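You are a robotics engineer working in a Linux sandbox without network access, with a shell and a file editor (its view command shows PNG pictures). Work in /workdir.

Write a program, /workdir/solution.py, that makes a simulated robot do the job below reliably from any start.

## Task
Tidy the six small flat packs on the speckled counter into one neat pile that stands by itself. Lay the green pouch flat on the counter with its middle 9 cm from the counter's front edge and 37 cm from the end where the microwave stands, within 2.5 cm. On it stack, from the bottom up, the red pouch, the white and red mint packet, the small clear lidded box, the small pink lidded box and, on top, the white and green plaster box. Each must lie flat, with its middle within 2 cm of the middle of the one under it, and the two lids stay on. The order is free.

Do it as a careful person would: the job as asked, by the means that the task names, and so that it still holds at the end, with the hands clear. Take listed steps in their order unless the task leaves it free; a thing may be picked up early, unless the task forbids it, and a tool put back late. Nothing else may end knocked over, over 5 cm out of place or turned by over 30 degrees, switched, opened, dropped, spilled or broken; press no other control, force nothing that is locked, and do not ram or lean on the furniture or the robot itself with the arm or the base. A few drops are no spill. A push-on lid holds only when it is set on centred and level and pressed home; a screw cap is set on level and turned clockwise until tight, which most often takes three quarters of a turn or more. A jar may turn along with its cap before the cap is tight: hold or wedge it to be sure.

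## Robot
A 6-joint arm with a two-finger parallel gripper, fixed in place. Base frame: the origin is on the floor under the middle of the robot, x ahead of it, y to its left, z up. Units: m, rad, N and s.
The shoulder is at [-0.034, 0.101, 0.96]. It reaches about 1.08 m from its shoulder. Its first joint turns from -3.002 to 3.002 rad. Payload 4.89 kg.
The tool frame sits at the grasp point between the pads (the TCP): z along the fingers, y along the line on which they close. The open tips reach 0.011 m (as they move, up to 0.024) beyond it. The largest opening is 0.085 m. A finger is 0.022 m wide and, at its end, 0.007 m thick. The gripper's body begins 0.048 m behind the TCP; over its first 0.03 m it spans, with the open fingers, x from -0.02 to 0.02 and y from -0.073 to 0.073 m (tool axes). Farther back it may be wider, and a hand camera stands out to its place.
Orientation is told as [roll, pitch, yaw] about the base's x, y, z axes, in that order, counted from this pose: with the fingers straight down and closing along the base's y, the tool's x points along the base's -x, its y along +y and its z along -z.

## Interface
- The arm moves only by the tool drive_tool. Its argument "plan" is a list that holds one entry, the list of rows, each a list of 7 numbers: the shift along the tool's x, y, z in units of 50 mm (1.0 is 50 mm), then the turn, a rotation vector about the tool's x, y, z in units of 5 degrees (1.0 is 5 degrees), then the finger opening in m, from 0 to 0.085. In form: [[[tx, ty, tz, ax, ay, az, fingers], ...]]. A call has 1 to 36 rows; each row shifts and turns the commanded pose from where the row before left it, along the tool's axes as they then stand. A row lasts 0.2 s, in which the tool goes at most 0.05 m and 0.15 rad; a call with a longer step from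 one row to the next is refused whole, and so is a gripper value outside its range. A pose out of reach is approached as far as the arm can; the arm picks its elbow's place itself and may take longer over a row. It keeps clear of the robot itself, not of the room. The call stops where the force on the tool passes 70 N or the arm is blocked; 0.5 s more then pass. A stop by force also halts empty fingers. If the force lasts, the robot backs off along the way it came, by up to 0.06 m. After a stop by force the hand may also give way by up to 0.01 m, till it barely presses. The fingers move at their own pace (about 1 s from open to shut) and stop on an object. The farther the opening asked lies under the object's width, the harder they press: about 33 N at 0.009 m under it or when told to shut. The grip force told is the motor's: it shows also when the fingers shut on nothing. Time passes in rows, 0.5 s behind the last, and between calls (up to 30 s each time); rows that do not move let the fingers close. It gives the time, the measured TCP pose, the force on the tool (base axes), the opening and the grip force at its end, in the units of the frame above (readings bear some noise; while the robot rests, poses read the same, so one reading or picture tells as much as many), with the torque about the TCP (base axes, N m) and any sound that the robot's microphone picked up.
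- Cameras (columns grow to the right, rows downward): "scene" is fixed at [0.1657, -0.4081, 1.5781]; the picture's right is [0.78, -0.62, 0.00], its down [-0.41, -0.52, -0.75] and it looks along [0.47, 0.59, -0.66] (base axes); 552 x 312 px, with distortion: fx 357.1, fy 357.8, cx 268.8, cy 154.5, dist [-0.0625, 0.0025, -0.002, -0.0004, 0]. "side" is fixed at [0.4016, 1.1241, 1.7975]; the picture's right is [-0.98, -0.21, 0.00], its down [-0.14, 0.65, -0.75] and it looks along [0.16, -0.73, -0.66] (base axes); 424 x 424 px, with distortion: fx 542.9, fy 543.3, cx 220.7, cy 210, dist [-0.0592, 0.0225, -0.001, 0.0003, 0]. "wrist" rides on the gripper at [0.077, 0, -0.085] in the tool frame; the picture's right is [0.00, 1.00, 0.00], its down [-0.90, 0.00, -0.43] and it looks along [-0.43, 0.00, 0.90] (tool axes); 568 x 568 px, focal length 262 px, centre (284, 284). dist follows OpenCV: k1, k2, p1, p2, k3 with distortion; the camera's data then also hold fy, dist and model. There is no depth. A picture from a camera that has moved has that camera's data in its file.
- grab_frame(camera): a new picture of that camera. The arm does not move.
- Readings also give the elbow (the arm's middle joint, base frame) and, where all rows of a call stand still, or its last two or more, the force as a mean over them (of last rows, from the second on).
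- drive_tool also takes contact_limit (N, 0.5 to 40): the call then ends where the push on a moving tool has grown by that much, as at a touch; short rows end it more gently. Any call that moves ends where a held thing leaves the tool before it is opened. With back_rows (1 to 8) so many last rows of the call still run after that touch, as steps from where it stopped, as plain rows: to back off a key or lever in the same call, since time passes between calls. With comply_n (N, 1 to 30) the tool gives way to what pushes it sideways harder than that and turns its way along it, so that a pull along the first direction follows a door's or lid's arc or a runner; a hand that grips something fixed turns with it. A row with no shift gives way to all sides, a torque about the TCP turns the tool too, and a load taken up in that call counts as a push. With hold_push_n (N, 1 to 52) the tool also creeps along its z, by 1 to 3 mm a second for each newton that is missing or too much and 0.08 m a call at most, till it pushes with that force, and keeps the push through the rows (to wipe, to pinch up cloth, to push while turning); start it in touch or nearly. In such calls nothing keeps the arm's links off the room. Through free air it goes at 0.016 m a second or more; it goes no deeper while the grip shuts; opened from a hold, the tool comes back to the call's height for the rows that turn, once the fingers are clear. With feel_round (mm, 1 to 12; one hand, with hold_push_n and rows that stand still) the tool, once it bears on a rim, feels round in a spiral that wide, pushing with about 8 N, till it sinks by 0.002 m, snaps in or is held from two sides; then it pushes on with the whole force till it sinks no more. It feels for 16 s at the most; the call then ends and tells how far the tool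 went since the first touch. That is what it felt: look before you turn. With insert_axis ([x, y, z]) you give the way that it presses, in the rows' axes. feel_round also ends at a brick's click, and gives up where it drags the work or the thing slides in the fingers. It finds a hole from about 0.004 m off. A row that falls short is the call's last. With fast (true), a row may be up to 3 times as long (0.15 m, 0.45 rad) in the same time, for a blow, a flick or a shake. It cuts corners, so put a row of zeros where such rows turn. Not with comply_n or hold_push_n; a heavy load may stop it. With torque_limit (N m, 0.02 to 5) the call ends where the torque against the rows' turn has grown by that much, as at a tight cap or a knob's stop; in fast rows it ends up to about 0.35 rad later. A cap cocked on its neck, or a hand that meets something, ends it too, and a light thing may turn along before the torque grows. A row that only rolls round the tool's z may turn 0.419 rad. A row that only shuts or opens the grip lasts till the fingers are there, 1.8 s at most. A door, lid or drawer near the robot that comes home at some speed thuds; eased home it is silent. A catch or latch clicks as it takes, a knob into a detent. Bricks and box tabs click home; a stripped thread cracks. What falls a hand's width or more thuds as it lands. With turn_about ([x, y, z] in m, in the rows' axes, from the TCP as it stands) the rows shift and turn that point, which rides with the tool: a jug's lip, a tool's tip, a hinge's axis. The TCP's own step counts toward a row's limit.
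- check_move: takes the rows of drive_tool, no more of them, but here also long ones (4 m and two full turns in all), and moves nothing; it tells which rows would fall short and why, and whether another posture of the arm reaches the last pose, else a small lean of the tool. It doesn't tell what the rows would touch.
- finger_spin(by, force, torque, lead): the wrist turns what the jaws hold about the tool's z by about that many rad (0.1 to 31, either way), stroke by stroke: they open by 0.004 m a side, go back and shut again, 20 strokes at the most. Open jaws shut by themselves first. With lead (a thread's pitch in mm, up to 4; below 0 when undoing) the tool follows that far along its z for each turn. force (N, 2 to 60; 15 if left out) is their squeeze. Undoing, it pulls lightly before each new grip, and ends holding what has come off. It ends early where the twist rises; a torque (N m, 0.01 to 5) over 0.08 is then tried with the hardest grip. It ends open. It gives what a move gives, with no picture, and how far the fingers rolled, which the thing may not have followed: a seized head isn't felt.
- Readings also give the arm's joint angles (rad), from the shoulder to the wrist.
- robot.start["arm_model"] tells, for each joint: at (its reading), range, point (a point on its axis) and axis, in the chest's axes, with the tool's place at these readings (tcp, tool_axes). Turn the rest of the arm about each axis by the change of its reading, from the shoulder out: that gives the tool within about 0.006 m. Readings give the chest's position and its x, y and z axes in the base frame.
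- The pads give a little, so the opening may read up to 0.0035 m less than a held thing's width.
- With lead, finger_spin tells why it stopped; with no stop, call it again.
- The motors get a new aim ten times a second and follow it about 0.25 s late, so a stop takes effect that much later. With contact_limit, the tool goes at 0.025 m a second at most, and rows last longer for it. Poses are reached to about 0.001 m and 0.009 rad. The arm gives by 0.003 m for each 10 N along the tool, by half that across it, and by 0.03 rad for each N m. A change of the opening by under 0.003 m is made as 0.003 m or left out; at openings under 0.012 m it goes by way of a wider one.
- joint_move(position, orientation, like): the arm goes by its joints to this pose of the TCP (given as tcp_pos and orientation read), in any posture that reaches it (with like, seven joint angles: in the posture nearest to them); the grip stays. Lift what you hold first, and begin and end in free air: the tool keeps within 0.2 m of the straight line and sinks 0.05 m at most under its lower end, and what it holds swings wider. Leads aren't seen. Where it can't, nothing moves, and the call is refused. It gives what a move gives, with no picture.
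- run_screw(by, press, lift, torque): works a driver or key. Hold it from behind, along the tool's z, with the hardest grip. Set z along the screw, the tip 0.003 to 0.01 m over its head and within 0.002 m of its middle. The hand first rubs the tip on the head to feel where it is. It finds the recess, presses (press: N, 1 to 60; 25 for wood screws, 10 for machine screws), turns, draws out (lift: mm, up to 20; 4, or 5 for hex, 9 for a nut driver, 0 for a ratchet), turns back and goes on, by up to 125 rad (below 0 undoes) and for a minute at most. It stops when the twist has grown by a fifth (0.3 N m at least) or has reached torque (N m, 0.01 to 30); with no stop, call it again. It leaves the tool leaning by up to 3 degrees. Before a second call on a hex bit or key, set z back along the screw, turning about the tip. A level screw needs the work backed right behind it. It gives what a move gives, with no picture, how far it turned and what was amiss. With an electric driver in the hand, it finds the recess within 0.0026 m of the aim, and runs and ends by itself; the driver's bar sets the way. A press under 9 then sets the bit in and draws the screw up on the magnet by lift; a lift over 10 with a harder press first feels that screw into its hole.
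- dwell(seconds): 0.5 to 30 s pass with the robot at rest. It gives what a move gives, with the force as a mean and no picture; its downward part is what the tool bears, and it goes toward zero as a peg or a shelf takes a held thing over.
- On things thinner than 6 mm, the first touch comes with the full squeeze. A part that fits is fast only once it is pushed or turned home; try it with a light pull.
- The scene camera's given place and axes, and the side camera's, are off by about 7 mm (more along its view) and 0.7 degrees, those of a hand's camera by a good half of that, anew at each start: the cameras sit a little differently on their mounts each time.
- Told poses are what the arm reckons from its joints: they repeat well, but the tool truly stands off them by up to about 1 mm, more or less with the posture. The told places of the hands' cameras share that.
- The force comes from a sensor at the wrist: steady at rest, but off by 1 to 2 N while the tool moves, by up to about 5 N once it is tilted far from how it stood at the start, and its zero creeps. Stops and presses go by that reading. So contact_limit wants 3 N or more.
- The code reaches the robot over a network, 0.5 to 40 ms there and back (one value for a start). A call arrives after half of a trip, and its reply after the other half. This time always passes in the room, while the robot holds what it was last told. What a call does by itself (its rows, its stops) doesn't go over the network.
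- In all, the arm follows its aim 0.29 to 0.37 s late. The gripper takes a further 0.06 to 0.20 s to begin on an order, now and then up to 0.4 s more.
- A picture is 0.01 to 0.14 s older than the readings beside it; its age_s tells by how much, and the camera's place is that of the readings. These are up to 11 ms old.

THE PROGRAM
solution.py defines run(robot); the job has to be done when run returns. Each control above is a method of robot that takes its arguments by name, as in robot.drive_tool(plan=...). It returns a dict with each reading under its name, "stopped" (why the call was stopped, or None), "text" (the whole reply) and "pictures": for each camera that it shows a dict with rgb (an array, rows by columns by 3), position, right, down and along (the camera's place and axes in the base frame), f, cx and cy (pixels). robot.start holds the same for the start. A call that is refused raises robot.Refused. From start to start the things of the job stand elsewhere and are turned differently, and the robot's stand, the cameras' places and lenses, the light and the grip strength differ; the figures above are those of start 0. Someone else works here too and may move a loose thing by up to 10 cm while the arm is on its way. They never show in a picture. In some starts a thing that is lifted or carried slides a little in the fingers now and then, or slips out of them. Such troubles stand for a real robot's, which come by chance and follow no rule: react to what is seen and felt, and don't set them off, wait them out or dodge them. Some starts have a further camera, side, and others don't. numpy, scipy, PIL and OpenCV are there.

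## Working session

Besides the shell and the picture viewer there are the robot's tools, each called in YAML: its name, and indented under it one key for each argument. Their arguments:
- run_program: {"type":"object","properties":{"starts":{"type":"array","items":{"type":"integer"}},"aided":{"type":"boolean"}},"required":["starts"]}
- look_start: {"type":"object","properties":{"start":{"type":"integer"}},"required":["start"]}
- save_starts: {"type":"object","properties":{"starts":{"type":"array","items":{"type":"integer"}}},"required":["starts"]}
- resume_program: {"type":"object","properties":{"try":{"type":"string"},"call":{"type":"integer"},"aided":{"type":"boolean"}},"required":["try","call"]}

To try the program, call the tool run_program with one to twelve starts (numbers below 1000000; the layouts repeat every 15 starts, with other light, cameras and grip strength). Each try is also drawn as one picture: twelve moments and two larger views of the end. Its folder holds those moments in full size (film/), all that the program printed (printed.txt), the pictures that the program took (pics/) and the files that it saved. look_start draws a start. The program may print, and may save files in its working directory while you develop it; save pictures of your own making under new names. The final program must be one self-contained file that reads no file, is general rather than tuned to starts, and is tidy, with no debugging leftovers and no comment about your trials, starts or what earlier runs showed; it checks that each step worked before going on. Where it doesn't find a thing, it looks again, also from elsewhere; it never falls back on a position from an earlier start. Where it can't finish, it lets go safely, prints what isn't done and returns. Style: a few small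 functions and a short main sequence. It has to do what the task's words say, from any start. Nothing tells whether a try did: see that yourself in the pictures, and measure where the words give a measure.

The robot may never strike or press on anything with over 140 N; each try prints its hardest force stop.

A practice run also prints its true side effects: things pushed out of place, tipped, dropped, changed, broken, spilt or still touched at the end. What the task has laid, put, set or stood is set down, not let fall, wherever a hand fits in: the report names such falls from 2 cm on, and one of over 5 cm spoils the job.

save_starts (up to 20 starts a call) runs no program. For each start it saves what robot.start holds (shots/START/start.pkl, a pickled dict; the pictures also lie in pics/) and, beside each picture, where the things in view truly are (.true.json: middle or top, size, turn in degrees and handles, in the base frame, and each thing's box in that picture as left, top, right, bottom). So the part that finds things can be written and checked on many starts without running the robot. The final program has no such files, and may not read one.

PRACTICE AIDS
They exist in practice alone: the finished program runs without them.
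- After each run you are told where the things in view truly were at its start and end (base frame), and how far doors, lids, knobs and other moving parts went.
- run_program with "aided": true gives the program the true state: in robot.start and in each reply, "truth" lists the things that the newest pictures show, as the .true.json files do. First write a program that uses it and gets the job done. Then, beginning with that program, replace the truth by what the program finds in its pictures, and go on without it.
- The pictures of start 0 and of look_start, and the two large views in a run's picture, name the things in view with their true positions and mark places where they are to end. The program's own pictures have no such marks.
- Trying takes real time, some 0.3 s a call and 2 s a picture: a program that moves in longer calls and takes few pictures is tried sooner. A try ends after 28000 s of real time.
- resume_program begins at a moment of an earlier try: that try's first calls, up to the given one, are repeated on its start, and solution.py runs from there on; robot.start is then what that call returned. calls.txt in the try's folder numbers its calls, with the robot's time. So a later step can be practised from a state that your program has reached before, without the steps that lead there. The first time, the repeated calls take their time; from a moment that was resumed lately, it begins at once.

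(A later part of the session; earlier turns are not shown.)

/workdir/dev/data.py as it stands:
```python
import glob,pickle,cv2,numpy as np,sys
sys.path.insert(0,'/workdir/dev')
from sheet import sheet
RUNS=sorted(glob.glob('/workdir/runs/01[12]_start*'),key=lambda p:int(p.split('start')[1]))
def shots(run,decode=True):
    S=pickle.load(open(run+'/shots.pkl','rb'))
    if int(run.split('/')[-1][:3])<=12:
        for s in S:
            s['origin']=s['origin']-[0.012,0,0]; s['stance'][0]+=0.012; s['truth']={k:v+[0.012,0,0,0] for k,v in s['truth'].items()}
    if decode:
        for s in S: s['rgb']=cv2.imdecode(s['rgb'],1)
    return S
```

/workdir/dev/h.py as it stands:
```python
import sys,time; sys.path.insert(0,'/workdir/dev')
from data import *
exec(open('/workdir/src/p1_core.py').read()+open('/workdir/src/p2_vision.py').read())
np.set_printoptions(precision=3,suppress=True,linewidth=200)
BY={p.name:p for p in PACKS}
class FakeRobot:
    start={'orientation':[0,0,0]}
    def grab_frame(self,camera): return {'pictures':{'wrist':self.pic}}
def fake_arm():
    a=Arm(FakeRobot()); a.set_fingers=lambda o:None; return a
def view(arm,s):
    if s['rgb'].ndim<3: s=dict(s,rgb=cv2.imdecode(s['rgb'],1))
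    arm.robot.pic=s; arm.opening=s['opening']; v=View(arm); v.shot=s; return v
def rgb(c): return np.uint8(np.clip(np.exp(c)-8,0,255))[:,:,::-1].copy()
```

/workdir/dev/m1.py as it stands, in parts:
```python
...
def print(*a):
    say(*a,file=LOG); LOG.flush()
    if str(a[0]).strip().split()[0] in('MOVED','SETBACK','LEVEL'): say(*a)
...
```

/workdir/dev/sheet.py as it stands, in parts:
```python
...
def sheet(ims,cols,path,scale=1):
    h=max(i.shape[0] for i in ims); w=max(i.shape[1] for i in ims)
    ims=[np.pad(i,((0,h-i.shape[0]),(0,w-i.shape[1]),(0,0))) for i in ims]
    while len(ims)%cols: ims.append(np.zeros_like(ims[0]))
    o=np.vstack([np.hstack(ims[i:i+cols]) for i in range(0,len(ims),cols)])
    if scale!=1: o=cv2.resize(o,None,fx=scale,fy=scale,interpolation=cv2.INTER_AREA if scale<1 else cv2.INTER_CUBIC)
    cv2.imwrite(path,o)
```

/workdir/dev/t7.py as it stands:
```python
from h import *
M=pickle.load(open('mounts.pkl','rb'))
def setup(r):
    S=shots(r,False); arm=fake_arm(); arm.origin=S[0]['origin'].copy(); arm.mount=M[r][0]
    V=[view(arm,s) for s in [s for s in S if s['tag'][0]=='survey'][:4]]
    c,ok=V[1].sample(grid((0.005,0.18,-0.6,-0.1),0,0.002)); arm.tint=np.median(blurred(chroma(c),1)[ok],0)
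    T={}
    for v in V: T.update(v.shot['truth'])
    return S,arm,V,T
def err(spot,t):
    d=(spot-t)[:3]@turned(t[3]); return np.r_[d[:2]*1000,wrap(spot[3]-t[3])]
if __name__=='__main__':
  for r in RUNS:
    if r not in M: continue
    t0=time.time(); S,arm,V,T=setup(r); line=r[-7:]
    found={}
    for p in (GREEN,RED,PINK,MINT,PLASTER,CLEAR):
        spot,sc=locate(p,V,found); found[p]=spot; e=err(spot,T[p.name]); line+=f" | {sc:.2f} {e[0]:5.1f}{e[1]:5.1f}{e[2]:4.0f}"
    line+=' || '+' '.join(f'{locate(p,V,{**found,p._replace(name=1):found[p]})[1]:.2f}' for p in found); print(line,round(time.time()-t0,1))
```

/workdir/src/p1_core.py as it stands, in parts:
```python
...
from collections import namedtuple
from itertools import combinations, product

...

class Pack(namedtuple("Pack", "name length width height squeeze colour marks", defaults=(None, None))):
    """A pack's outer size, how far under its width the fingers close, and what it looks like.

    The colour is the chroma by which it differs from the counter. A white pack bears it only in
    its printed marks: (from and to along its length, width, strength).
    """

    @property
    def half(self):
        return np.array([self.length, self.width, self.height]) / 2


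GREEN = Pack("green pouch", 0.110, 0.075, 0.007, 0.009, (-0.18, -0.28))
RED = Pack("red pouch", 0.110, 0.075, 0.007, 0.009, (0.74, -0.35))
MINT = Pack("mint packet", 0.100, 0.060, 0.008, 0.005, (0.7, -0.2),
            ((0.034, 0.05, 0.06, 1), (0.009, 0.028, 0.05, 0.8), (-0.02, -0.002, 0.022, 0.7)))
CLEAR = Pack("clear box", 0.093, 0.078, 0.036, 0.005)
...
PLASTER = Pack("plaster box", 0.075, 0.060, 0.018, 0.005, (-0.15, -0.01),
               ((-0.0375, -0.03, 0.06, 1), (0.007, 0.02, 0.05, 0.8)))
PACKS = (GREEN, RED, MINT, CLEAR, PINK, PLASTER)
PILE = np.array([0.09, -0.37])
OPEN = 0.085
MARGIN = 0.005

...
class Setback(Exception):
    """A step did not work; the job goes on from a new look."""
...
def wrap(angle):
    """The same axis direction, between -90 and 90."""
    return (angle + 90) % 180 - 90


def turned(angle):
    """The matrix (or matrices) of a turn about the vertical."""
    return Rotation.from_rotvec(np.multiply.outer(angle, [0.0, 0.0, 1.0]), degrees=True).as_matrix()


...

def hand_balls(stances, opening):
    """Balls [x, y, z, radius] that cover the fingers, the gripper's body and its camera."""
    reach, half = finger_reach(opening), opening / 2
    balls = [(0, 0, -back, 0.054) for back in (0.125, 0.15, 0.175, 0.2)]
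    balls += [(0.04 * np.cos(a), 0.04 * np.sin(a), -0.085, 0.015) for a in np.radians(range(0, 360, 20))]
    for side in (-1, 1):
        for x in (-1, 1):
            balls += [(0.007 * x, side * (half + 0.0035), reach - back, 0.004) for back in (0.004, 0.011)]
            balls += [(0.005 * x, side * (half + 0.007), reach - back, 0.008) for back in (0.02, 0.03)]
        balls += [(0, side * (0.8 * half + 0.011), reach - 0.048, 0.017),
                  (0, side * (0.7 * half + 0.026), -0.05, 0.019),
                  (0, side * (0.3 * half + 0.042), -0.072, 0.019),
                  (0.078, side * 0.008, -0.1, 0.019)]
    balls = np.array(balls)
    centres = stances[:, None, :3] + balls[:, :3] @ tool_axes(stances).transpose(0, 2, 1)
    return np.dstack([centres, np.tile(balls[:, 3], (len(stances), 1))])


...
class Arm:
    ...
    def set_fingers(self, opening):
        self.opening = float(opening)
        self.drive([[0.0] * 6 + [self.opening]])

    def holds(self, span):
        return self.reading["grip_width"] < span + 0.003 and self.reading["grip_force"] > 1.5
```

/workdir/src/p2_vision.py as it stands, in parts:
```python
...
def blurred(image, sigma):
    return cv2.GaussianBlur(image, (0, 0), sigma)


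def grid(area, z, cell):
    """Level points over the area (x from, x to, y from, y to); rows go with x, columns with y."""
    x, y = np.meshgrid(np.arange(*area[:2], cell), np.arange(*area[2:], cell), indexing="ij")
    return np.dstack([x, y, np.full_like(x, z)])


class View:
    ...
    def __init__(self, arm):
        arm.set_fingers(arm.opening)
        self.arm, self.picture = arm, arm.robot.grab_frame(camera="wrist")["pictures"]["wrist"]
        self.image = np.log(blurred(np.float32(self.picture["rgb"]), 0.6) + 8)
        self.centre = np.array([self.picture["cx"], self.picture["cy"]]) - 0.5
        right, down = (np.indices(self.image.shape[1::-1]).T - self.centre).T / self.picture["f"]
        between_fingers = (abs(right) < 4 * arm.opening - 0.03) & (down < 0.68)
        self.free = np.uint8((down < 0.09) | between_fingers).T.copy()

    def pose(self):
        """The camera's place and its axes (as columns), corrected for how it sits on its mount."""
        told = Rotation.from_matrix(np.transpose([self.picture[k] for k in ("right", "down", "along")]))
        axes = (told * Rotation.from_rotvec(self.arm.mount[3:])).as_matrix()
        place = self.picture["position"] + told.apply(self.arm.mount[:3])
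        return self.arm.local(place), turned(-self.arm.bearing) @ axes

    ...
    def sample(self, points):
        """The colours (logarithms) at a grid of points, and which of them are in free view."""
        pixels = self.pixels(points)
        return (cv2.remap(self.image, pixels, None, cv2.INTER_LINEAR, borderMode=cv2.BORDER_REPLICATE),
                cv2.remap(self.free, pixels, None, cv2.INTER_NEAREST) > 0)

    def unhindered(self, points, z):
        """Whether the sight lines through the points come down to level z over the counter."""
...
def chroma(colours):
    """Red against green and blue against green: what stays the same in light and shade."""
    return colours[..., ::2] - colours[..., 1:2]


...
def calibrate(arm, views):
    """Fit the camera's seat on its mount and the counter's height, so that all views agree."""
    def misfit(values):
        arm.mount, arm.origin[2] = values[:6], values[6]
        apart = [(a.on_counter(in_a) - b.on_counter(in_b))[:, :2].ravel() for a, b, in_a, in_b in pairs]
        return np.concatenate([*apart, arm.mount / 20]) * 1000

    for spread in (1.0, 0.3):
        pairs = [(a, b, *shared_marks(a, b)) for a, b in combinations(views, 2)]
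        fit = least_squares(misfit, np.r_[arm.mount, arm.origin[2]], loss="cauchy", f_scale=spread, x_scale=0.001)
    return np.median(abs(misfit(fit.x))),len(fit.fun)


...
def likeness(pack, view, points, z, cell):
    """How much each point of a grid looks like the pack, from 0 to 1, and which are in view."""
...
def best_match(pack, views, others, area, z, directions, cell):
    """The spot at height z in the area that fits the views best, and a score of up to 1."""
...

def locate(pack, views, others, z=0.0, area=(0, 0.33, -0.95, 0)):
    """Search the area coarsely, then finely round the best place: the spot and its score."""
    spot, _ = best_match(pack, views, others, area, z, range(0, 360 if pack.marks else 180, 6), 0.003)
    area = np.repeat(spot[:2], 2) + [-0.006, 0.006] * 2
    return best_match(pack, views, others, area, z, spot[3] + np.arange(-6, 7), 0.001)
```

```bash
cd /workdir/dev && cat /tmp/t7.txt /tmp/t7b.txt; ps aux | grep t7 | head; time python t7.py
```

```text
_start0 | 0.77   1.0 -1.0   0 | 0.92  -0.0 -1.0   0 | 0.98   1.0 -1.0   0 | 0.87   1.0  0.0   1 | 0.73   0.7 -0.7   0 | 0.64   0.0  0.0   0 || 0.00 0.00 0.00 0.00 0.00 0.32 18.9
_start2 | 0.74  -0.0 -2.0   0 | 0.85  -1.0 -1.0   0 | 0.99   0.0  0.0   0 | 0.80  -1.0  0.0  -1 | 0.77  -1.0  0.1   1 | 0.61  -1.0  1.0   1 || 0.00 0.00 0.00 0.00 0.00 0.24 20.2
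_start3 | 0.79  -0.0 -1.0   0 | 0.83  -1.0 -1.0   0 | 0.99   1.0  0.0   0 | 0.81   1.0  1.0   1 | 0.72  -0.0  0.0   1 | 0.61   1.0  1.0   1 || 0.00 0.00 0.00 0.00 0.00 0.28 20.3
_start4 | 0.67   1.0 -0.0   0 | 0.87  -0.0 -0.0   0 | 0.99  -0.0  0.0   0 | 0.74   1.0  1.0   1 | 0.69  -0.0  0.0   1 | 0.64  -0.0  1.0   0 || 0.00 0.00 0.00 0.00 0.00 0.23 20.8
_start5 | 0.75   1.0 -1.0   0 | 0.90  -0.0 -2.0   0 | 0.99  -0.0  0.0   0 | 0.37  -0.0 -1.0  -1 | 0.62  -0.0  2.2   1 | 0.65  -1.0  0.0  -1 || 0.00 0.00 0.00 0.00 0.02 0.25 20.1
_start6 | 0.77   1.0 -1.0   0 | 0.90  -0.0 -1.0   0 | 0.76  -1.0  1.0   0 | 0.71   1.0  0.0  -1 | 0.37  -0.0  0.0   0 | 0.64   0.0  0.0   0 || 0.00 0.00 0.00 0.00 0.00 0.29 20.6
_start8 | 0.63   1.0 -1.0   0 | 0.82  -0.0  0.0   0 | 0.99   1.0 -1.0   0 | 0.95   0.0 -1.0  -1 | 0.60   1.0  0.2   0 | 0.65   1.0  0.0   1 || 0.00 0.00 0.00 0.00 0.00 0.25 20.3
_start9 | 0.73   1.0 -2.0   0 | 0.87  -0.0 -1.0   0 | 0.99   0.0  0.0   0 | 0.87   0.0  0.0   1 | 0.81   0.0 -0.0   1 | 0.63  -1.0  0.0   0 || 0.00 0.00 0.00 0.00 0.00 0.26 18.1
start10 | 0.71   1.0 -2.0   0 | 0.89  -1.0 -2.0   0 | 0.99   0.0  0.0   0 | 0.74  -0.0  0.0   1 | 0.59   0.4  1.4   1 | 0.70   0.0  0.0   1 || 0.00 0.00 0.00 0.00 0.00 0.28 21.6
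start11 | 0.71   1.0 -2.0   0 | 0.91  -0.0 -2.0   0 | 0.99  -1.0  1.0   0 | 0.73   0.0  1.0   1 | 0.61  -0.7  1.2   1 | 0.63  -1.0  1.0   0 || 0.00 0.00 0.00 0.00 0.04 0.18 28.0
start12 | 0.58   1.0 -3.0  -1 | 0.88  -1.0 -1.0   0 | 0.99   1.0  0.0   0 | 0.61   1.0  1.0   1 | 0.83   0.6 -0.8   1 | 0.65   1.0  1.0   0 || 0.00 0.00 0.00 0.00 0.00 0.29 27.0
start13 | 0.72   1.0 -1.0   0 | 0.86  -0.0 -1.0   0 | 0.97   0.0  0.0   0 | 0.83   1.0  0.0   1 | 0.80  -0.0  0.0   1 | 0.63   0.0  0.0   0 || 0.00 0.00 0.00 0.00 0.00 0.26 28.2
start14 | 0.74   1.0 -2.0   0 | 0.91  -1.0 -2.0   0 | 0.98  -1.0  0.0   0 | 0.75   0.0  1.0   1 | 0.88  -1.4  0.3   1 | 0.63  -1.0  0.0   0 || 0.00 0.00 0.00 0.00 0.00 0.29 27.8
start16 | 0.81  -0.0 -1.0   0 | 0.92  -2.0 -1.0   0 | 0.98   1.0  1.0   0 | 0.61   1.0  1.0  -1 | 0.61   0.1  2.2   2 | 0.63   0.0  1.0   0 || 0.00 0.00 0.00 0.00 0.00 0.31 18.0
agent     2876  0.0  0.0   4320  2684 ?        S    16:06   0:00 grep t7
_start0 | 0.77   1.0 -1.0   0 | 0.93  -0.0 -1.0   0 | 0.98   1.0 -1.0   0 | 0.90   1.0  0.0   1 | 0.61   0.7 -0.7   0 | 0.64   0.0  0.0   0 || 0.00 0.00 0.00 0.00 0.00 0.32 17.0
_start2 | 0.73  -0.0 -2.0   0 | 0.86  -1.0 -2.0   0 | 0.99  -1.0  0.0   0 | 0.83  -1.0  0.0  -1 | 0.69  -1.0  0.1   1 | 0.62  -1.0  1.0   1 || 0.00 0.00 0.00 0.00 0.00 0.24 18.3
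_start3 | 0.79  -0.0 -1.0   0 | 0.84  -1.0 -1.0   0 | 0.99   1.0  0.0   0 | 0.84   1.0  1.0   1 | 0.66  -0.0  0.0   1 | 0.61   1.0  1.0   1 || 0.00 0.00 0.00 0.00 0.00 0.28 19.8
_start4 | 0.66   1.0 -0.0   0 | 0.87  -0.0 -0.0   0 | 0.99  -0.0  0.0   0 | 0.76   1.0  1.0   1 | 0.64  -0.0  0.0   1 | 0.64  -0.0  1.0   0 || 0.00 0.00 0.00 0.00 0.00 0.23 19.2
_start5 | 0.75   1.0 -1.0   0 | 0.91  -0.0 -2.0   0 | 0.99  -1.0  0.0   0 | 0.44  -0.0 -1.0  -1 | 0.66  -0.0  2.2   1 | 0.65  -1.0  0.0  -1 || 0.00 0.00 0.00 0.00 0.00 0.25 19.9
_start6 | 0.78   1.0 -1.0   0 | 0.91  -0.0 -1.0   0 | 0.83   0.0  0.0   0 | 0.75   1.0  0.0  -1 | 0.32  -0.0  0.0   0 | 0.64   0.0  0.0   0 || 0.00 0.00 0.00 0.00 0.00 0.29 20.5
_start8 | 0.62   1.0 -1.0   0 | 0.82  -0.0 -1.0   0 | 0.99   1.0 -1.0   0 | 0.96   0.0 -1.0  -1 | 0.53   1.2 -0.8   1 | 0.65   1.0  0.0   1 || 0.00 0.00 0.00 0.00 0.00 0.25 20.2
_start9 | 0.73   1.0 -2.0   0 | 0.88  -0.0 -1.0   0 | 0.99   0.0  0.0   0 | 0.89   0.0  0.0   1 | 0.80   0.0 -0.0   1 | 0.63  -1.0  0.0   0 || 0.00 0.00 0.00 0.00 0.00 0.26 19.7
start10 | 0.72   1.0 -2.0   0 | 0.90  -1.0 -2.0   0 | 0.99   0.0  0.0   0 | 0.78  -0.0  0.0   1 | 0.55   0.4  1.4   1 | 0.70   0.0  0.0   1 || 0.00 0.00 0.00 0.00 0.00 0.28 19.5
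start11 | 0.72   2.0 -2.0   0 | 0.91  -0.0 -2.0   0 | 0.99  -1.0  1.0   0 | 0.77   0.0  0.0  -1 | 0.55  -0.7  1.2   1 | 0.63  -1.0  1.0   0 || 0.00 0.00 0.00 0.00 0.00 0.18 19.0
start12 | 0.58   1.0 -3.0  -1 | 0.89  -1.0 -1.0   0 | 0.99   1.0  0.0   0 | 0.62   1.0  1.0   1 | 0.77   0.6 -0.8   2 | 0.65   1.0  1.0   0 || 0.00 0.00 0.00 0.00 0.00 0.29 19.0
start13 | 0.71   1.0 -1.0   0 | 0.87  -0.0 -1.0   0 | 0.98   0.0  0.0   0 | 0.85   1.0  0.0   1 | 0.70  -0.0 -1.0   1 | 0.64   0.0  0.0   0 || 0.00 0.00 0.00 0.00 0.00 0.26 19.5
start14 | 0.74   1.0 -2.0   0 | 0.92  -1.0 -2.0   0 | 0.98  -1.0  0.0   0 | 0.78   0.0  1.0   1 | 0.78  -0.8 -0.5   1 | 0.63  -1.0  0.0   0 || 0.00 0.00 0.00 0.00 0.00 0.29 20.7
start16 | 0.81  -0.0 -2.0   0 | 0.92  -2.0 -1.0   0 | 0.99   1.0  1.0   0 | 0.66   1.0  1.0  -1 | 0.51   0.1  2.2   2 | 0.63   0.0  1.0   0 || 0.00 0.00 0.00 0.00 0.00 0.31 21.0
real	4m34.103s
user	4m33.095s
sys	0m0.205s
```

```bash
cd /workdir && cat dev/plantest.py; for r in runs/01[12]_*; do echo "== $r"; grep -n -B3 -A2 "SETBACK" $r/log.txt | grep -v settle | cut -c1-170; grep MOVED $r/log.txt | cut -c1-170; done | head -150
```

```text
import json,pickle,glob,time,sys
exec(open('src/p1_core.py').read()+open('src/p3_plan.py').read())
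np.set_printoptions(precision=3,suppress=True,linewidth=200)
def truth_spots(things,origin):
    out={}
    for t in things:
        if 'size' not in t or 'centre' not in t: continue
        c=np.array(t['centre'])-origin; n=t['name']
        pack={'kelp pouch':GREEN,'chilli pouch':RED,'mint packet':MINT,'plaster box':PLASTER}.get(n)
        if pack: out[pack]=np.r_[c[:2],max(0,round(c[2]-pack.height/2,3)),wrap(t['yaw']+90)]
        if n=='food box lid':
            pack=CLEAR if t['size'][0]>0.088 else PINK
            out[pack]=np.r_[c[:2],max(0,round(c[2]+0.004-pack.height,3)),wrap(t['yaw'])]
    return out
class R: pass
def load(s):
    r=R(); r.start=pickle.load(open(f'shots/{s}/start.pkl','rb'))
    things=[t for f in glob.glob(f'shots/{s}/pics/*.true.json') for t in json.load(open(f))['things']]
    p=truth_spots(things,np.array([0,0,.85]))[PINK]
    arm=Arm(r); arm.origin=np.array([p[0]-0.082,p[1]+0.8,0.85])
    return arm,truth_spots(things,arm.origin)
if __name__=='__main__':
  for s in range(15):
    arm,spots=load(s); z=0; print('start',s,arm.origin)
    for pack in PACKS:
        goal=np.r_[PILE,z,0]; t=time.time()
        p=plan_carry(arm,pack,spots[pack],goal,spots) or plan_slide(arm,pack,spots[pack],goal,spots)
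        if p is None or isinstance(p,Slide) or p.grip[4]>5: print('  ',pack.name,spots[pack],type(p).__name__,p and ((p.start,p.end-p.start) if isinstance(p,Slide) else (p.grip,p.span)),round(time.time()-t,2))
        spots[pack]=goal; z+=pack.height
== runs/011_start0
== runs/011_start2
== runs/011_start3
== runs/011_start4
2-green pouch [  0.055  -0.051   0.    -90.   ] Carry [  0.055   -0.0449   0.0763 -90.       5.    ] t 50.9
3-   at grip [ 0.     -0.0005  0.0002  0.      0.    ] [-0.4, -0.3, 0.2]
4-   gripped 0.0706 4.1 [-0.6, -0.4, -0.2]
5:SETBACK a move ended early (stopped in row 4: the held thing left the tool; the commanded pose is now the measured one) t: 63.6 [  0.0557  -0.0503   0.0344 -90.       5
6-green pouch [  0.056  -0.051   0.    -90.   ] Carry [  0.056   -0.0449   0.0763 -90.       5.    ] t 84.7
7-   MOVED green pouch [  0.056  -0.051   0.    -90.   ] [  0.096  -0.08    0.    -90.   ] ('hover', 'green pouch') 92.3
--
9-green pouch [  0.096  -0.08    0.    -90.   ] Carry [  0.096   -0.0739   0.0763 -90.       5.    ] t 98.2
10-   at grip [-0.0004 -0.0002 -0.0001  0.      0.    ] [-0.3, 0.3, 0.1]
11-   gripped 0.0628 12.2 [-0.4, 0.2, 2.1]
12:SETBACK a move ended early (stopped in row 2: the held thing left the tool; the commanded pose is now the measured one) t: 110.1 [  0.0961  -0.0788   0.0236 -90.      
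13-green pouch [  0.096  -0.08    0.    -90.   ] Carry [  0.096   -0.0739   0.0763 -90.       5.    ] t 133.8
14-green pouch [  0.096  -0.08    0.    -90.   ] Carry [  0.096   -0.0739   0.0763 -90.       5.    ] t 143.8
--
31-    leg 0 200.2 0.0679 4.1
32-   in hand [  1.2   0.3 -20.1] 0.0 0.0679 4.0
33-    leg 2 204.9 0.0679 3.7
34:SETBACK a move ended early (stopped in row 3: the held thing left the tool; the commanded pose is now the measured one) t: 206.3 [ 0.0661 -0.2401  0.0352 -0.      5.  
35-   MOVED red pouch [  0.068  -0.198   0.    -90.   ] [ 0.067 -0.238  0.     1.   ] ('setback', 'red pouch') 209.6
36-red pouch [ 0.067 -0.238  0.     1.   ] Carry [ 0.0609 -0.2381  0.0763  1.      5.    ] t 225.1
   MOVED green pouch [  0.056  -0.051   0.    -90.   ] [  0.096  -0.08    0.    -90.   ] ('hover', 'green pouch') 92.3
   MOVED red pouch [  0.068  -0.198   0.    -90.   ] [ 0.067 -0.238  0.     1.   ] ('setback', 'red pouch') 209.6
== runs/011_start5
== runs/011_start6
== runs/012_start10
39-    leg 0 153.8 0.0599 17.7
40-   in hand [  0.7  -0.1 -21. ] 0.0 0.0599 17.4
41-    leg 1 155.5 0.0599 18.0
42:SETBACK a move ended early (stopped in row 3: the held thing left the tool; the commanded pose is now the measured one) t: 157.0 [ 0.0802 -0.4997  0.0646 -0.      5.  
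43-   MOVED mint packet [ 0.098 -0.547  0.     0.   ] [ 0.081 -0.499  0.     0.   ] ('setback', 'mint packet') 160.0
44-mint packet [ 0.081 -0.499  0.     0.   ] Carry [ 0.0746 -0.499   0.0806  0.      5.    ] t 176.4
   MOVED red pouch [  0.115  -0.21    0.    -90.   ] [  0.031  -0.255   0.    -87.   ] ('hover', 'red pouch') 101.9
   MOVED mint packet [ 0.098 -0.547  0.     0.   ] [ 0.081 -0.499  0.     0.   ] ('setback', 'mint packet') 160.0
== runs/012_start11
== runs/012_start12
30-    leg 0 147.6 0.0675 3.6
31-   in hand [  1.6  -0.  -20.3] 0.0 0.0675 4.2
32-    leg 1 149.4 0.0675 4.1
33:SETBACK a move ended early (stopped in row 9: the held thing left the tool; the commanded pose is now the measured one) t: 151.7 [  0.0812  -0.2026   0.0347 -38.002   
34-   MOVED red pouch [  0.087  -0.203   0.    -90.   ] [  0.082  -0.203   0.    -61.   ] ('setback', 'red pouch') 154.9
35-red pouch [  0.082  -0.203   0.    -61.   ] Carry [  0.0791  -0.1977   0.0763 -61.       5.    ] t 171.2
--
40-    leg 0 192.4 0.0675 4.4
41-   in hand [  0.6  -0.1 -19.2] -0.0 0.0675 3.6
42-    leg 2 196.2 0.0675 4.0
43:SETBACK a move ended early (stopped in row 2: the held thing left the tool; the commanded pose is now the measured one) t: 197.5 [ 0.0805 -0.2402  0.0345 -0.      5.  
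44-   MOVED red pouch [  0.082  -0.203   0.    -61.   ] [ 0.082 -0.223  0.     0.   ] ('setback', 'red pouch') 202.6
45-red pouch [ 0.082 -0.223  0.     0.   ] Carry [ 0.0759 -0.223   0.0763  0.      5.    ] t 218.2
   MOVED red pouch [  0.087  -0.203   0.    -90.   ] [  0.082  -0.203   0.    -61.   ] ('setback', 'red pouch') 154.9
   MOVED red pouch [  0.082  -0.203   0.    -61.   ] [ 0.082 -0.223  0.     0.   ] ('setback', 'red pouch') 202.6
== runs/012_start13
== runs/012_start14
== runs/012_start16
42-   gripped 0.0601 16.0 [-0.3, 0.1, 0.3]
43-    leg 0 165.7 0.0601 16.1
44-   in hand [  3.4  -0.7 -22.5] 0.0 0.0601 16.2
45:SETBACK a move ended early (stopped in row 2: the held thing left the tool; the commanded pose is now the measured one) t: 167.5 [ 0.0788 -0.4872  0.052  -0.     15.  
46-   MOVED mint packet [ 0.112 -0.487  0.     0.   ] [ 0.107 -0.487  0.     0.   ] ('setback', 'mint packet') 170.5
47-mint packet [ 0.107 -0.487  0.     0.   ] Carry [ 0.0926 -0.487   0.0806  0.      5.    ] t 186.2
   MOVED mint packet [ 0.112 -0.487  0.     0.   ] [ 0.107 -0.487  0.     0.   ] ('setback', 'mint packet') 170.5
== runs/012_start7
== runs/012_start8
25-    leg 0 122.4 0.0677 4.7
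26-   in hand [  0.3  -0.5 -20.2] 0.0 0.0677 4.2
27-    leg 2 126.8 0.0677 0.2
28:SETBACK lost t: 126.8 [ 0.0736 -0.205   0.0338 -0.      5.    ] 0.0677
29-red pouch [ 0.073 -0.206  0.    -1.   ] Carry [ 0.0669 -0.2059  0.0763 -1.      5.    ] t 143.9
30-red pouch [ 0.073 -0.206  0.    -1.   ] Carry [ 0.0669 -0.2059  0.0763 -1.      5.    ] t 149.9
== runs/012_start9
   MOVED plaster box [ 0.179 -0.605  0.    88.   ] [ 0.235 -0.573  0.    83.   ] ('hover', 'plaster box') 275.8
```

```bash
cd /workdir && grep -h "placed" runs/01[12]_*/log.txt | python -c "
import sys,re,numpy as np
np.set_printoptions(precision=4,suppress=True,linewidth=200)
L=np.array([[float(x) for x in re.findall(r'-?\d+\.?\d*',l)] for l in sys.stdin if 'MOVED' not in l]); print(len(L),L.min(0),L.max(0),L.std(0))"; cd dev; python - <<'E'
from h import *
for r in RUNS:
    S=shots(r,False); T={}
    for s in [s for s in S if s['tag'][0] in('survey','walk','first')][:9]:
        for k,v in s['truth'].items(): T.setdefault(k,v)
    print(r[-7:],' | '.join(f"{k[:5]} {T[k][0]:.3f} {T[k][1]:.3f} {T[k][3]:3.0f}" for k in BY if k in T))
E
```

```text
84 [ -0.003  -0.002  -0.001 -90.   ] [0.002 0.001 0.    0.   ] [0.0008 0.0006 0.0004 9.7612]
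_start0 green 0.123 -0.088 -90 | red p 0.115 -0.243 -90 | mint  0.058 -0.490   0 | clear 0.082 -0.670   0 | pink  0.082 -0.800   0 | plast 0.203 -0.587 -45
_start2 green 0.058 -0.106 -90 | red p 0.064 -0.241 -90 | mint  0.104 -0.586   0 | clear 0.082 -0.670   0 | pink  0.082 -0.800   0 | plast 0.133 -0.469   3
_start3 green 0.121 -0.091 -90 | red p 0.098 -0.227 -90 | mint  0.059 -0.575   0 | clear 0.082 -0.670   0 | pink  0.082 -0.800   0 | plast 0.204 -0.650 -55
_start4 green 0.067 -0.051 -90 | red p 0.080 -0.198 -90 | mint  0.046 -0.490   0 | clear 0.082 -0.670   0 | pink  0.082 -0.800   0 | plast 0.213 -0.612 -17
_start5 green 0.082 -0.055 -90 | red p 0.109 -0.194 -90 | mint  0.188 -0.713   0 | clear 0.082 -0.670   0 | pink  0.082 -0.800   0 | plast 0.239 -0.603  63
_start6 green 0.096 -0.055 -90 | red p 0.109 -0.239 -90 | mint  0.084 -0.478   0 | clear 0.082 -0.670   0 | pink  0.082 -0.800   0 | plast 0.241 -0.716 -28
_start7 green 0.139 -0.055 -90 | red p 0.126 -0.249 -90 | mint  0.037 -0.531   0 | clear 0.082 -0.670   0 | pink  0.082 -0.800   0 | plast 0.220 -0.722 -17
_start8 green 0.119 -0.053 -90 | red p 0.087 -0.205 -90 | mint  0.061 -0.539   0 | clear 0.082 -0.670   0 | pink  0.082 -0.800   0 | plast 0.240 -0.609 -11
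_start9 green 0.099 -0.055 -90 | red p 0.128 -0.207 -90 | mint  0.052 -0.571   0 | clear 0.082 -0.670   0 | pink  0.082 -0.800   0 | plast 0.191 -0.605  88
start10 green 0.092 -0.080 -90 | red p 0.127 -0.210 -90 | mint  0.110 -0.547   0 | clear 0.082 -0.670   0 | pink  0.082 -0.800   0 | plast 0.262 -0.563  62
start11 green 0.074 -0.047 -90 | red p 0.058 -0.183 -90 | mint  0.057 -0.501   0 | clear 0.082 -0.670   0 | pink  0.082 -0.800   0 | plast 0.217 -0.576  16
start12 green 0.162 -0.047 -90 | red p 0.128 -0.203 -90 | mint  0.040 -0.473   0 | clear 0.082 -0.670   0 | pink  0.082 -0.800   0 | plast 0.212 -0.614  53
start13 green 0.109 -0.075 -90 | red p 0.091 -0.208 -90 | mint  0.048 -0.532   0 | clear 0.082 -0.670   0 | pink  0.082 -0.800   0 | plast 0.241 -0.571 -90
start14 green 0.107 -0.073 -90 | red p 0.142 -0.247 -90 | mint  0.047 -0.488   0 | clear 0.082 -0.670   0 | pink  0.082 -0.800   0 | plast 0.207 -0.793 -33
start16 green 0.109 -0.093 -90 | red p 0.120 -0.248 -90 | mint  0.153 -0.486   0 | clear 0.082 -0.670   0 | pink  0.082 -0.800   0 | plast 0.243 -0.721 -25
```

```bash
cd /workdir && grep -h -A2 "press depth" runs/01[12]_*/log.txt | cut -c1-150 | head -40; grep -h "set down" runs/01[12]_start[0-3]/log.txt | cut -c1-190; grep -h "settle" runs/012_start1[0-2]/log.txt | cut -c1-250 | head -12; sed -n 1,12p runs/012_start10/calls.txt | cut -c1-200
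```

```text
   press depth -0.0004 [-1.2, -0.7, 4.2]
   slid [0.8, -0.2, 4.5]
   lag [0.004 0.    0.    0.   ]
--
   press depth -0.0 [-0.7, 0.5, 2.6]
   slid [1.3, -0.1, 6.2]
   lag [-0.001  0.     0.     0.   ]
--
   press depth 0.0002 [0.1, -1.3, 2.7]
   slid [-0.9, -2.4, 6.6]
   lag [0.001 0.001 0.    0.   ]
--
   press depth 0.0005 [-0.6, -1.4, 2.6]
   slid [1.8, 1.1, 4.9]
   lag [0.002 0.001 0.    0.   ]
--
   press depth -0.0004 [-1.2, 0.5, 4.0]
   slid [1.5, 0.1, 4.8]
   lag [0.002 0.    0.    0.   ]
--
   press depth -0.0001 [1.4, 0.1, 3.4]
   slid [0.7, -2.4, 4.9]
   lag [-0.001 -0.001  0.     0.   ]
--
   press depth -0.0003 [-0.3, 0.9, 2.1]
   slid [3.1, 0.0, 4.0]
   lag [ 0.002 -0.001  0.     0.   ]
--
   press depth 0.0008 [0.1, 1.1, 1.7]
   slid [1.6, -1.2, 7.0]
   lag [ 0.003 -0.002  0.     0.   ]
--
   press depth -0.0006 [0.4, -0.6, 4.2]
   slid [1.3, 0.3, 3.9]
   lag [0.001 0.    0.    0.   ]
--
   press depth 0.0003 [0.7, -1.4, 4.7]
   slid [3.4, 1.3, 4.8]
   lag [0.005 0.001 0.    0.   ]
--
   set down [ 0.      0.0005 -0.0002 -0.      0.    ] [-0.1, 0.5, 0.0] stopped in row 20: the force on the tool changed by as much 
   set down [ 0.0003 -0.0003 -0.0014 -0.      0.    ] [-0.6, 0.8, 0.7] stopped in row 20: the force on the tool changed by as much 
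   set down [-0.0003 -0.0005 -0.0015 -0.      0.    ] [0.1, 0.5, 1.6] stopped in row 20: the force on the tool changed by as much 
   set down [ 0.0011 -0.0002 -0.0012 -0.      0.    ] [-0.2, 0.6, 1.1] stopped in row 21: the force on the tool changed by as much 
   set down [-0.0001  0.0001 -0.0006 -0.      0.    ] [-1.0, 1.4, 1.8] stopped in row 20: the force on the tool changed by as much 
   set down [-0.0003 -0.0003 -0.0006 -0.      0.    ] [-0.2, 0.5, 1.6] stopped in row 20: the force on the tool changed by as much 
   set down [ 0.      0.0002  0.0008 -0.      0.    ] [-0.1, -0.3, 0.6] stopped in row 30: the force on the tool changed by as much 
   set down [-0.0005 -0.0003  0.     -0.      0.    ] [0.3, -0.1, 1.4] stopped in row 24: the force on the tool changed by as much 
   set down [-0.     -0.0004 -0.0016 -0.      0.    ] [0.4, -0.1, 2.0] stopped in row 35: the force on the tool changed by as much 
   set down [ 0.0002  0.0005 -0.0016 -0.      0.    ] [0.1, -0.4, 1.6] stopped in row 21: the force on the tool changed by as much 
   set down [ 0.0009  0.0005 -0.0012 -0.      0.    ] [0.1, -0.4, 1.3] stopped in row 19: the force on the tool changed by as much 
   set down [-0.0001 -0.0002 -0.0002 -0.      0.    ] [0.2, -0.2, 1.4] stopped in row 18: the force on the tool changed by as much 
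   set down [-0.0004 -0.0006 -0.0011 -0.      0.    ] [0.5, 0.2, 0.0] stopped in row 20: the force on the tool changed by as much 
   set down [ 0.0008  0.0008 -0.0011 -0.      0.    ] [-0.2, -0.3, 1.4] stopped in row 20: the force on the tool changed by as much 
   set down [-0.     -0.     -0.0022 -0.      0.    ] [0.3, -0.4, 1.6] stopped in row 35: the force on the tool changed by as much 
   set down [-0.0005 -0.0005 -0.0017 -0.      0.    ] [0.6, -0.3, 1.2] stopped in row 22: the force on the tool changed by as much 
   set down [-0.      0.0004 -0.0008 -0.      0.    ] [0.1, 0.0, 1.6] stopped in row 20: the force on the tool changed by as much 
   set down [ 0.0005 -0.0005 -0.0005 -0.      0.    ] [-0.1, 0.7, 2.4] stopped in row 20: the force on the tool changed by as much 
   settle [(71.0, 0.0753, 0.1, 0.3), (72.4, 0.0675, 4.1, -0.4), (73.2, 0.0675, 3.7, -0.4), (74.0, 0.0675, 3.8, -0.4), (74.8, 0.0675, 4.3, -0.2), (75.7, 0.0675, 3.5, -0.5)]
   settle [(114.8, 0.0753, 0.1, 0.4), (115.6, 0.0675, 4.5, 1.0), (116.4, 0.0675, 4.2, 0.8), (117.2, 0.0675, 4.3, 0.8), (118.0, 0.0675, 3.9, 0.4), (118.8, 0.0675, 4.4, 0.8)]
   settle [(149.6, 0.0605, 0.1, 0.5), (150.6, 0.0599, 18.2, 0.3), (151.4, 0.0599, 17.6, 0.5)]
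   settle [(188.3, 0.0605, 0.2, 0.2), (189.3, 0.0599, 17.8, 0.5), (190.1, 0.0599, 17.8, 0.4)]
   settle [(219.0, 0.0784, 0.1, 0.4), (220.4, 0.0781, 17.0, 0.8), (221.2, 0.0781, 16.8, 0.9)]
   settle [(254.0, 0.0731, 0.0, 0.7), (255.4, 0.0728, 18.4, 0.4), (256.2, 0.0728, 17.9, 0.0)]
   settle [(313.4, 0.0599, 0.4, 0.0), (314.8, 0.0591, 12.8, 1.1), (315.6, 0.0591, 13.9, 1.4)]
   settle [(57.6, 0.0753, 0.0, 0.6), (59.2, 0.0724, 0.0, -0.8), (59.8, 0.0683, 5.0, 0.5), (61.4, 0.0675, 4.2, 0.7), (62.3, 0.0675, 4.3, 0.7), (63.2, 0.0675, 4.4, 0.5)]
   settle [(101.1, 0.0753, 0.1, -0.4), (102.7, 0.0675, 4.5, 0.3), (103.6, 0.0675, 3.9, 0.6), (104.5, 0.0675, 5.0, 0.7), (105.5, 0.0675, 4.3, 0.5), (106.4, 0.0675, 4.7, 0.5)]
   settle [(142.6, 0.0605, 0.0, 0.1), (143.9, 0.0599, 19.7, -0.2), (144.8, 0.0599, 20.0, 0.0)]
   settle [(176.7, 0.0783, 0.1, -0.2), (178.3, 0.078, 20.1, 0.1), (179.2, 0.078, 19.9, 0.4)]
   settle [(215.0, 0.0732, 0.1, 0.1), (216.6, 0.0729, 19.9, -0.3), (217.5, 0.0729, 19.7, -0.3)]
1 1.4 s drive_tool
2 2.2 s drive_tool
3 2.2 s grab_frame
4 3.3 s drive_tool
5 4.1 s drive_tool
6 4.1 s grab_frame
7 5.5 s drive_tool
8 6.3 s drive_tool
9 6.3 s grab_frame
10 8.8 s drive_tool
11 9.6 s drive_tool
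12 9.6 s grab_frame
```

```bash
cd /workdir && python - <<'E'
s=open('src/p1_core.py').read()
s=s.replace("from itertools import combinations, product","from itertools import combinations, dropwhile, product")
s=s.replace('''class Pack(namedtuple("Pack", "name length width height squeeze colour marks", defaults=(None, None))):''',
'''class Pack(namedtuple("Pack", "name length width height squeeze colour marks", defaults=(None, None))):''')
s=s.replace('''        return np.array([self.length, self.width, self.height]) / 2

''','''        return np.array([self.length, self.width, self.height]) / 2

    @property
    def goal(self):
        return np.r_[PILE, sum(pack.height for pack in PACKS[:PACKS.index(self)]), 0]

''')
s=s.replace("((-0.0375, -0.03, 0.06, 1), (0.007, 0.02, 0.05, 0.8))","((-0.0375, -0.03, 0.06, 1), (0.007, 0.02, 0.05, 0.6))")
s=s.replace('''def hand_balls(''','''def around(spot, reach):
    """The area (x from, x to, y from, y to) within reach of the spot."""
    return np.repeat(spot[:2], 2) + [-reach, reach] * 2


def overlapping(pack, spot, spots):
    """Those of the other packs that lie over or under this one, with their spots."""
    def outline(p, s):
        return tuple(1000 * s[:2]), (1000 * p.length - 4, 1000 * p.width - 4), s[3]

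    return {p: s for p, s in spots.items()
            if p != pack and cv2.rotatedRectangleIntersection(outline(pack, spot), outline(p, s))[0]}


def hand_balls(''')
s=s.replace('''    def holds(self, span):''','''    def pause(self):
        self.set_fingers(self.opening)

    def holds(self, span):''')
open('src/p1_core.py','w').write(s)

s=open('src/p2_vision.py').read()
s=s.replace("        arm.set_fingers(arm.opening)\n","        arm.pause()\n")
s=s.replace("    return np.median(abs(misfit(fit.x))),len(fit.fun)\n",'''    if len(fit.fun) < 300 or np.median(abs(misfit(fit.x))) > 0.5:
        raise Setback("the views of the counter do not agree")
''')
old=s[s.index("def locate("):]
new='''def locate(pack, views, others, z, area):
    """Search the area coarsely, then finely: the spot, and a score that is above 0 if it is the pack."""
    spot, _ = best_match(pack, views, others, area, z, range(0, 360 if pack.marks else 180, 6), 0.003)
    spot, score = best_match(pack, views, others, around(spot, 0.006), z, spot[3] + np.arange(-6, 7), 0.001)
    return np.r_[spot[:3], wrap(spot[3])], score - (0.2 if pack.colour else 0.45)


def take_stock(views, known):
    """Where the packs are, from the top down. One that is covered lies where it was last seen."""
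    spots = {}
    for pack in sorted(PACKS, key=lambda p: -known[p][2] if p in known else 0):
        last = known.get(pack)
        if last is not None and overlapping(pack, last, spots):
            spots[pack] = last
            continue
        lower = {p: s for p, s in known.items() if p not in spots}
        others = {p: s for p, s in lower.items() if p in PACKS[:PACKS.index(pack)]} | spots
        searches = [(0, WORKTOP)] + ([(last[2], around(last, 0.12))] if last is not None and last[2] else [])
        spot, score = max((locate(pack, views, others, *search) for search in searches), key=lambda found: found[1])
        z = max((s[2] + p.height for p, s in overlapping(pack, spot, lower).items()), default=0)
        if score > 0:
            spots[pack] = spot if abs(z - spot[2]) < 0.001 else locate(pack, views, others, z, around(spot, 0.015))[0]
    return spots
'''
s=s.replace(old,new)
open('src/p2_vision.py','w').write(s)
s=open('src/p1_core.py').read()
s=s.replace("OPEN = 0.085\n","WORKTOP = (0, 0.33, -0.95, 0)  # the x and y range in which there is room for packs\nOPEN = 0.085\n")
open('src/p1_core.py','w').write(s)
E
sed -i 's/a.set_fingers=lambda o:None/a.set_fingers=lambda o:None/' dev/h.py
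cat > dev/t15.py <<'E'
from t7 import *
_loc=locate; SC=[]
def locate2(*a):
    r=_loc(*a); SC.append(r[1]); return r
import h; h.locate=locate2
for r in RUNS[int(sys.argv[1])::2]:
    if r not in M: continue
    t0=time.time(); S,arm,V,T=setup(r); line=r[-7:]; SC.clear()
    found=take_stock(V,{}); dt=time.time()-t0
    for p,sc in zip(PACKS,SC):
        e=err(found[p],T[p.name]); line+=f" | {sc:.2f} {e[0]:5.1f}{e[1]:5.1f}{e[2]:4.0f}"
    line+=' || '+' '.join(f'{_loc(p,V,{**{q:found[q] for q in PACKS[:i]},p._replace(name=1):found[p]},0,WORKTOP)[1]:.2f}' for i,p in enumerate(PACKS)); print(line,round(dt,1),flush=True)
E
cd dev; export OMP_NUM_THREADS=1 OPENBLAS_NUM_THREADS=1; python t15.py 0 > /tmp/a.txt & python t15.py 1 > /tmp/b.txt; wait; cat /tmp/a.txt /tmp/b.txt
```

```text
_start0 | 0.57   1.0 -1.0   0 | 0.73  -0.0 -1.0   0 | 0.70   1.0  0.0   1 | 0.19   0.0  0.0   0 | 0.78   1.0 -1.0   0 | 0.56   0.7 -0.7   0 || -0.20 -0.14 -0.20 -0.13 -0.20 -0.20 10.3
_start3 | 0.59  -0.0 -1.0   0 | 0.64  -1.0 -1.0   0 | 0.64   1.0  1.0   1 | 0.16   1.0  1.0   1 | 0.79   1.0  0.0   0 | 0.60  -0.0  0.0   1 || -0.20 -0.20 -0.20 -0.17 -0.20 -0.20 9.6
_start5 | 0.55   1.0 -1.0   0 | 0.71  -0.0 -2.0   0 | 0.24  -0.0 -1.0  -1 | 0.20  -1.0  0.0  -1 | 0.79  -1.0  0.0   0 | 0.60  -0.0  2.2   1 || -0.20 -0.20 -0.20 -0.20 -0.20 -0.20 9.4
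_start9 | 0.53   1.0 -2.0   0 | 0.68  -0.0 -1.0   0 | 0.69   0.0  0.0   1 | 0.18  -1.0  0.0   0 | 0.79   0.0  0.0   0 | 0.73   0.0 -0.0   1 || -0.20 -0.15 -0.20 -0.19 -0.20 -0.20 8.9
start11 | 0.52   2.0 -2.0   0 | 0.71  -0.0 -2.0   0 | 0.57   0.0  0.0  -1 | 0.18  -1.0  1.0   0 | 0.79  -1.0  1.0   0 | 0.52  -0.7  1.2   1 || -0.20 -0.20 -0.20 -0.25 -0.20 -0.20 8.9
start13 | 0.51   1.0 -1.0   0 | 0.67  -0.0 -1.0   0 | 0.65   1.0  0.0   1 | 0.19   0.0  0.0   0 | 0.78   0.0  0.0   0 | 0.63   1.0 -1.0   1 || -0.20 -0.14 -0.20 -0.17 -0.20 -0.20 8.4
start16 | 0.61  -0.0 -2.0   0 | 0.72  -2.0 -1.0   0 | 0.46   1.0  1.0  -1 | 0.18   0.0  1.0   0 | 0.79   1.0  1.0   0 | 0.48   0.1  2.2   2 || -0.20 -0.20 -0.20 -0.14 -0.20 -0.20 9.6
_start2 | 0.53  -0.0 -2.0   0 | 0.66  -1.0 -2.0   0 | 0.63  -1.0  0.0  -1 | 0.17  -1.0  1.0   1 | 0.79  -1.0  0.0   0 | 0.65  -1.0  0.1   1 || -0.20 -0.20 -0.20 -0.13 -0.20 -0.20 10.3
_start4 | 0.46   1.0 -0.0   0 | 0.67  -0.0 -0.0   0 | 0.56   1.0  1.0   1 | 0.19  -0.0  1.0   0 | 0.79  -0.0  0.0   0 | 0.62  -0.0  0.0   1 || -0.20 -0.17 -0.20 -0.22 -0.20 -0.20 9.5
_start6 | 0.58   1.0 -1.0   0 | 0.71  -0.0 -1.0   0 | 0.55   1.0  0.0  -1 | 0.19   0.0  0.0   0 | 0.63   0.0  0.0   0 | 0.12  20.9  3.2   0 || -0.20 -0.20 -0.20 -0.16 -0.20 -0.20 9.4
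_start8 | 0.42   1.0 -1.0   0 | 0.62  -0.0 -1.0   0 | 0.76   0.0 -1.0  -1 | 0.20   1.0  0.0   1 | 0.79   1.0 -1.0   0 | 0.37  21.8  3.2   1 || -0.20 -0.11 -0.20 -0.20 -0.20 -0.20 8.8
start10 | 0.52   1.0 -2.0   0 | 0.70  -1.0 -2.0   0 | 0.58  -0.0  0.0   1 | 0.25   0.0  0.0   1 | 0.79   0.0  0.0   0 | 0.52   0.4  1.4   1 || -0.20 -0.20 -0.20 -0.17 -0.20 -0.20 8.9
start12 | 0.38   1.0 -3.0  -1 | 0.69  -1.0 -1.0   0 | 0.42   1.0  1.0   1 | 0.20   1.0  1.0   0 | 0.79   1.0  0.0   0 | 0.68   0.6 -0.8   2 || -0.20 -0.20 -0.20 -0.16 -0.20 -0.20 8.5
start14 | 0.54   1.0 -2.0   0 | 0.72  -1.0 -2.0   0 | 0.58   0.0  1.0   1 | 0.18  -1.0  0.0   0 | 0.78  -1.0  0.0   0 | 0.73  -0.8 -0.5   1 || -0.20 -0.16 -0.20 -0.16 -0.20 -0.20 9.8
```

```bash
cd /workdir/dev && cat > t16.py <<'E'
from t7 import *
ims=[]
for r in RUNS:
    if r not in M: continue
    S,arm,V,T=setup(r); t=T['plaster box'].copy(); p=PLASTER
    best=max(((best_match(p,V,{},around(t,0.002),0,[t[3]+f],0.001)[1],f) for f in (0,180)))
    t[3]+=best[1]
    g=grid((-0.07,0.07,-0.05,0.05),0,0.001)@turned(t[3]).T+[t[0],t[1],p.height]
    v=min(V,key=lambda v:abs(v.pose()[0][1]-t[1])); c,seen=v.sample(g); seen&=v.unhindered(g,0)
    m,_=likeness(p,v,g,0,0.001); hue=blurred(chroma(c),1)-arm.tint
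    a=rgb(c); a=np.uint8(np.clip(a*(150/np.percentile(a,90)),0,255))
    rg=np.uint8(np.clip(128-hue[...,0]*400,0,255))
    ims.append(cv2.resize(np.hstack([a,np.dstack([rg]*3),np.uint8(np.dstack([m*255,m*255*seen,seen*80]))]),None,fx=2,fy=2))
sheet(ims,3,'../v/a.png')
E
python t16.py
```

```text
(no output)
```

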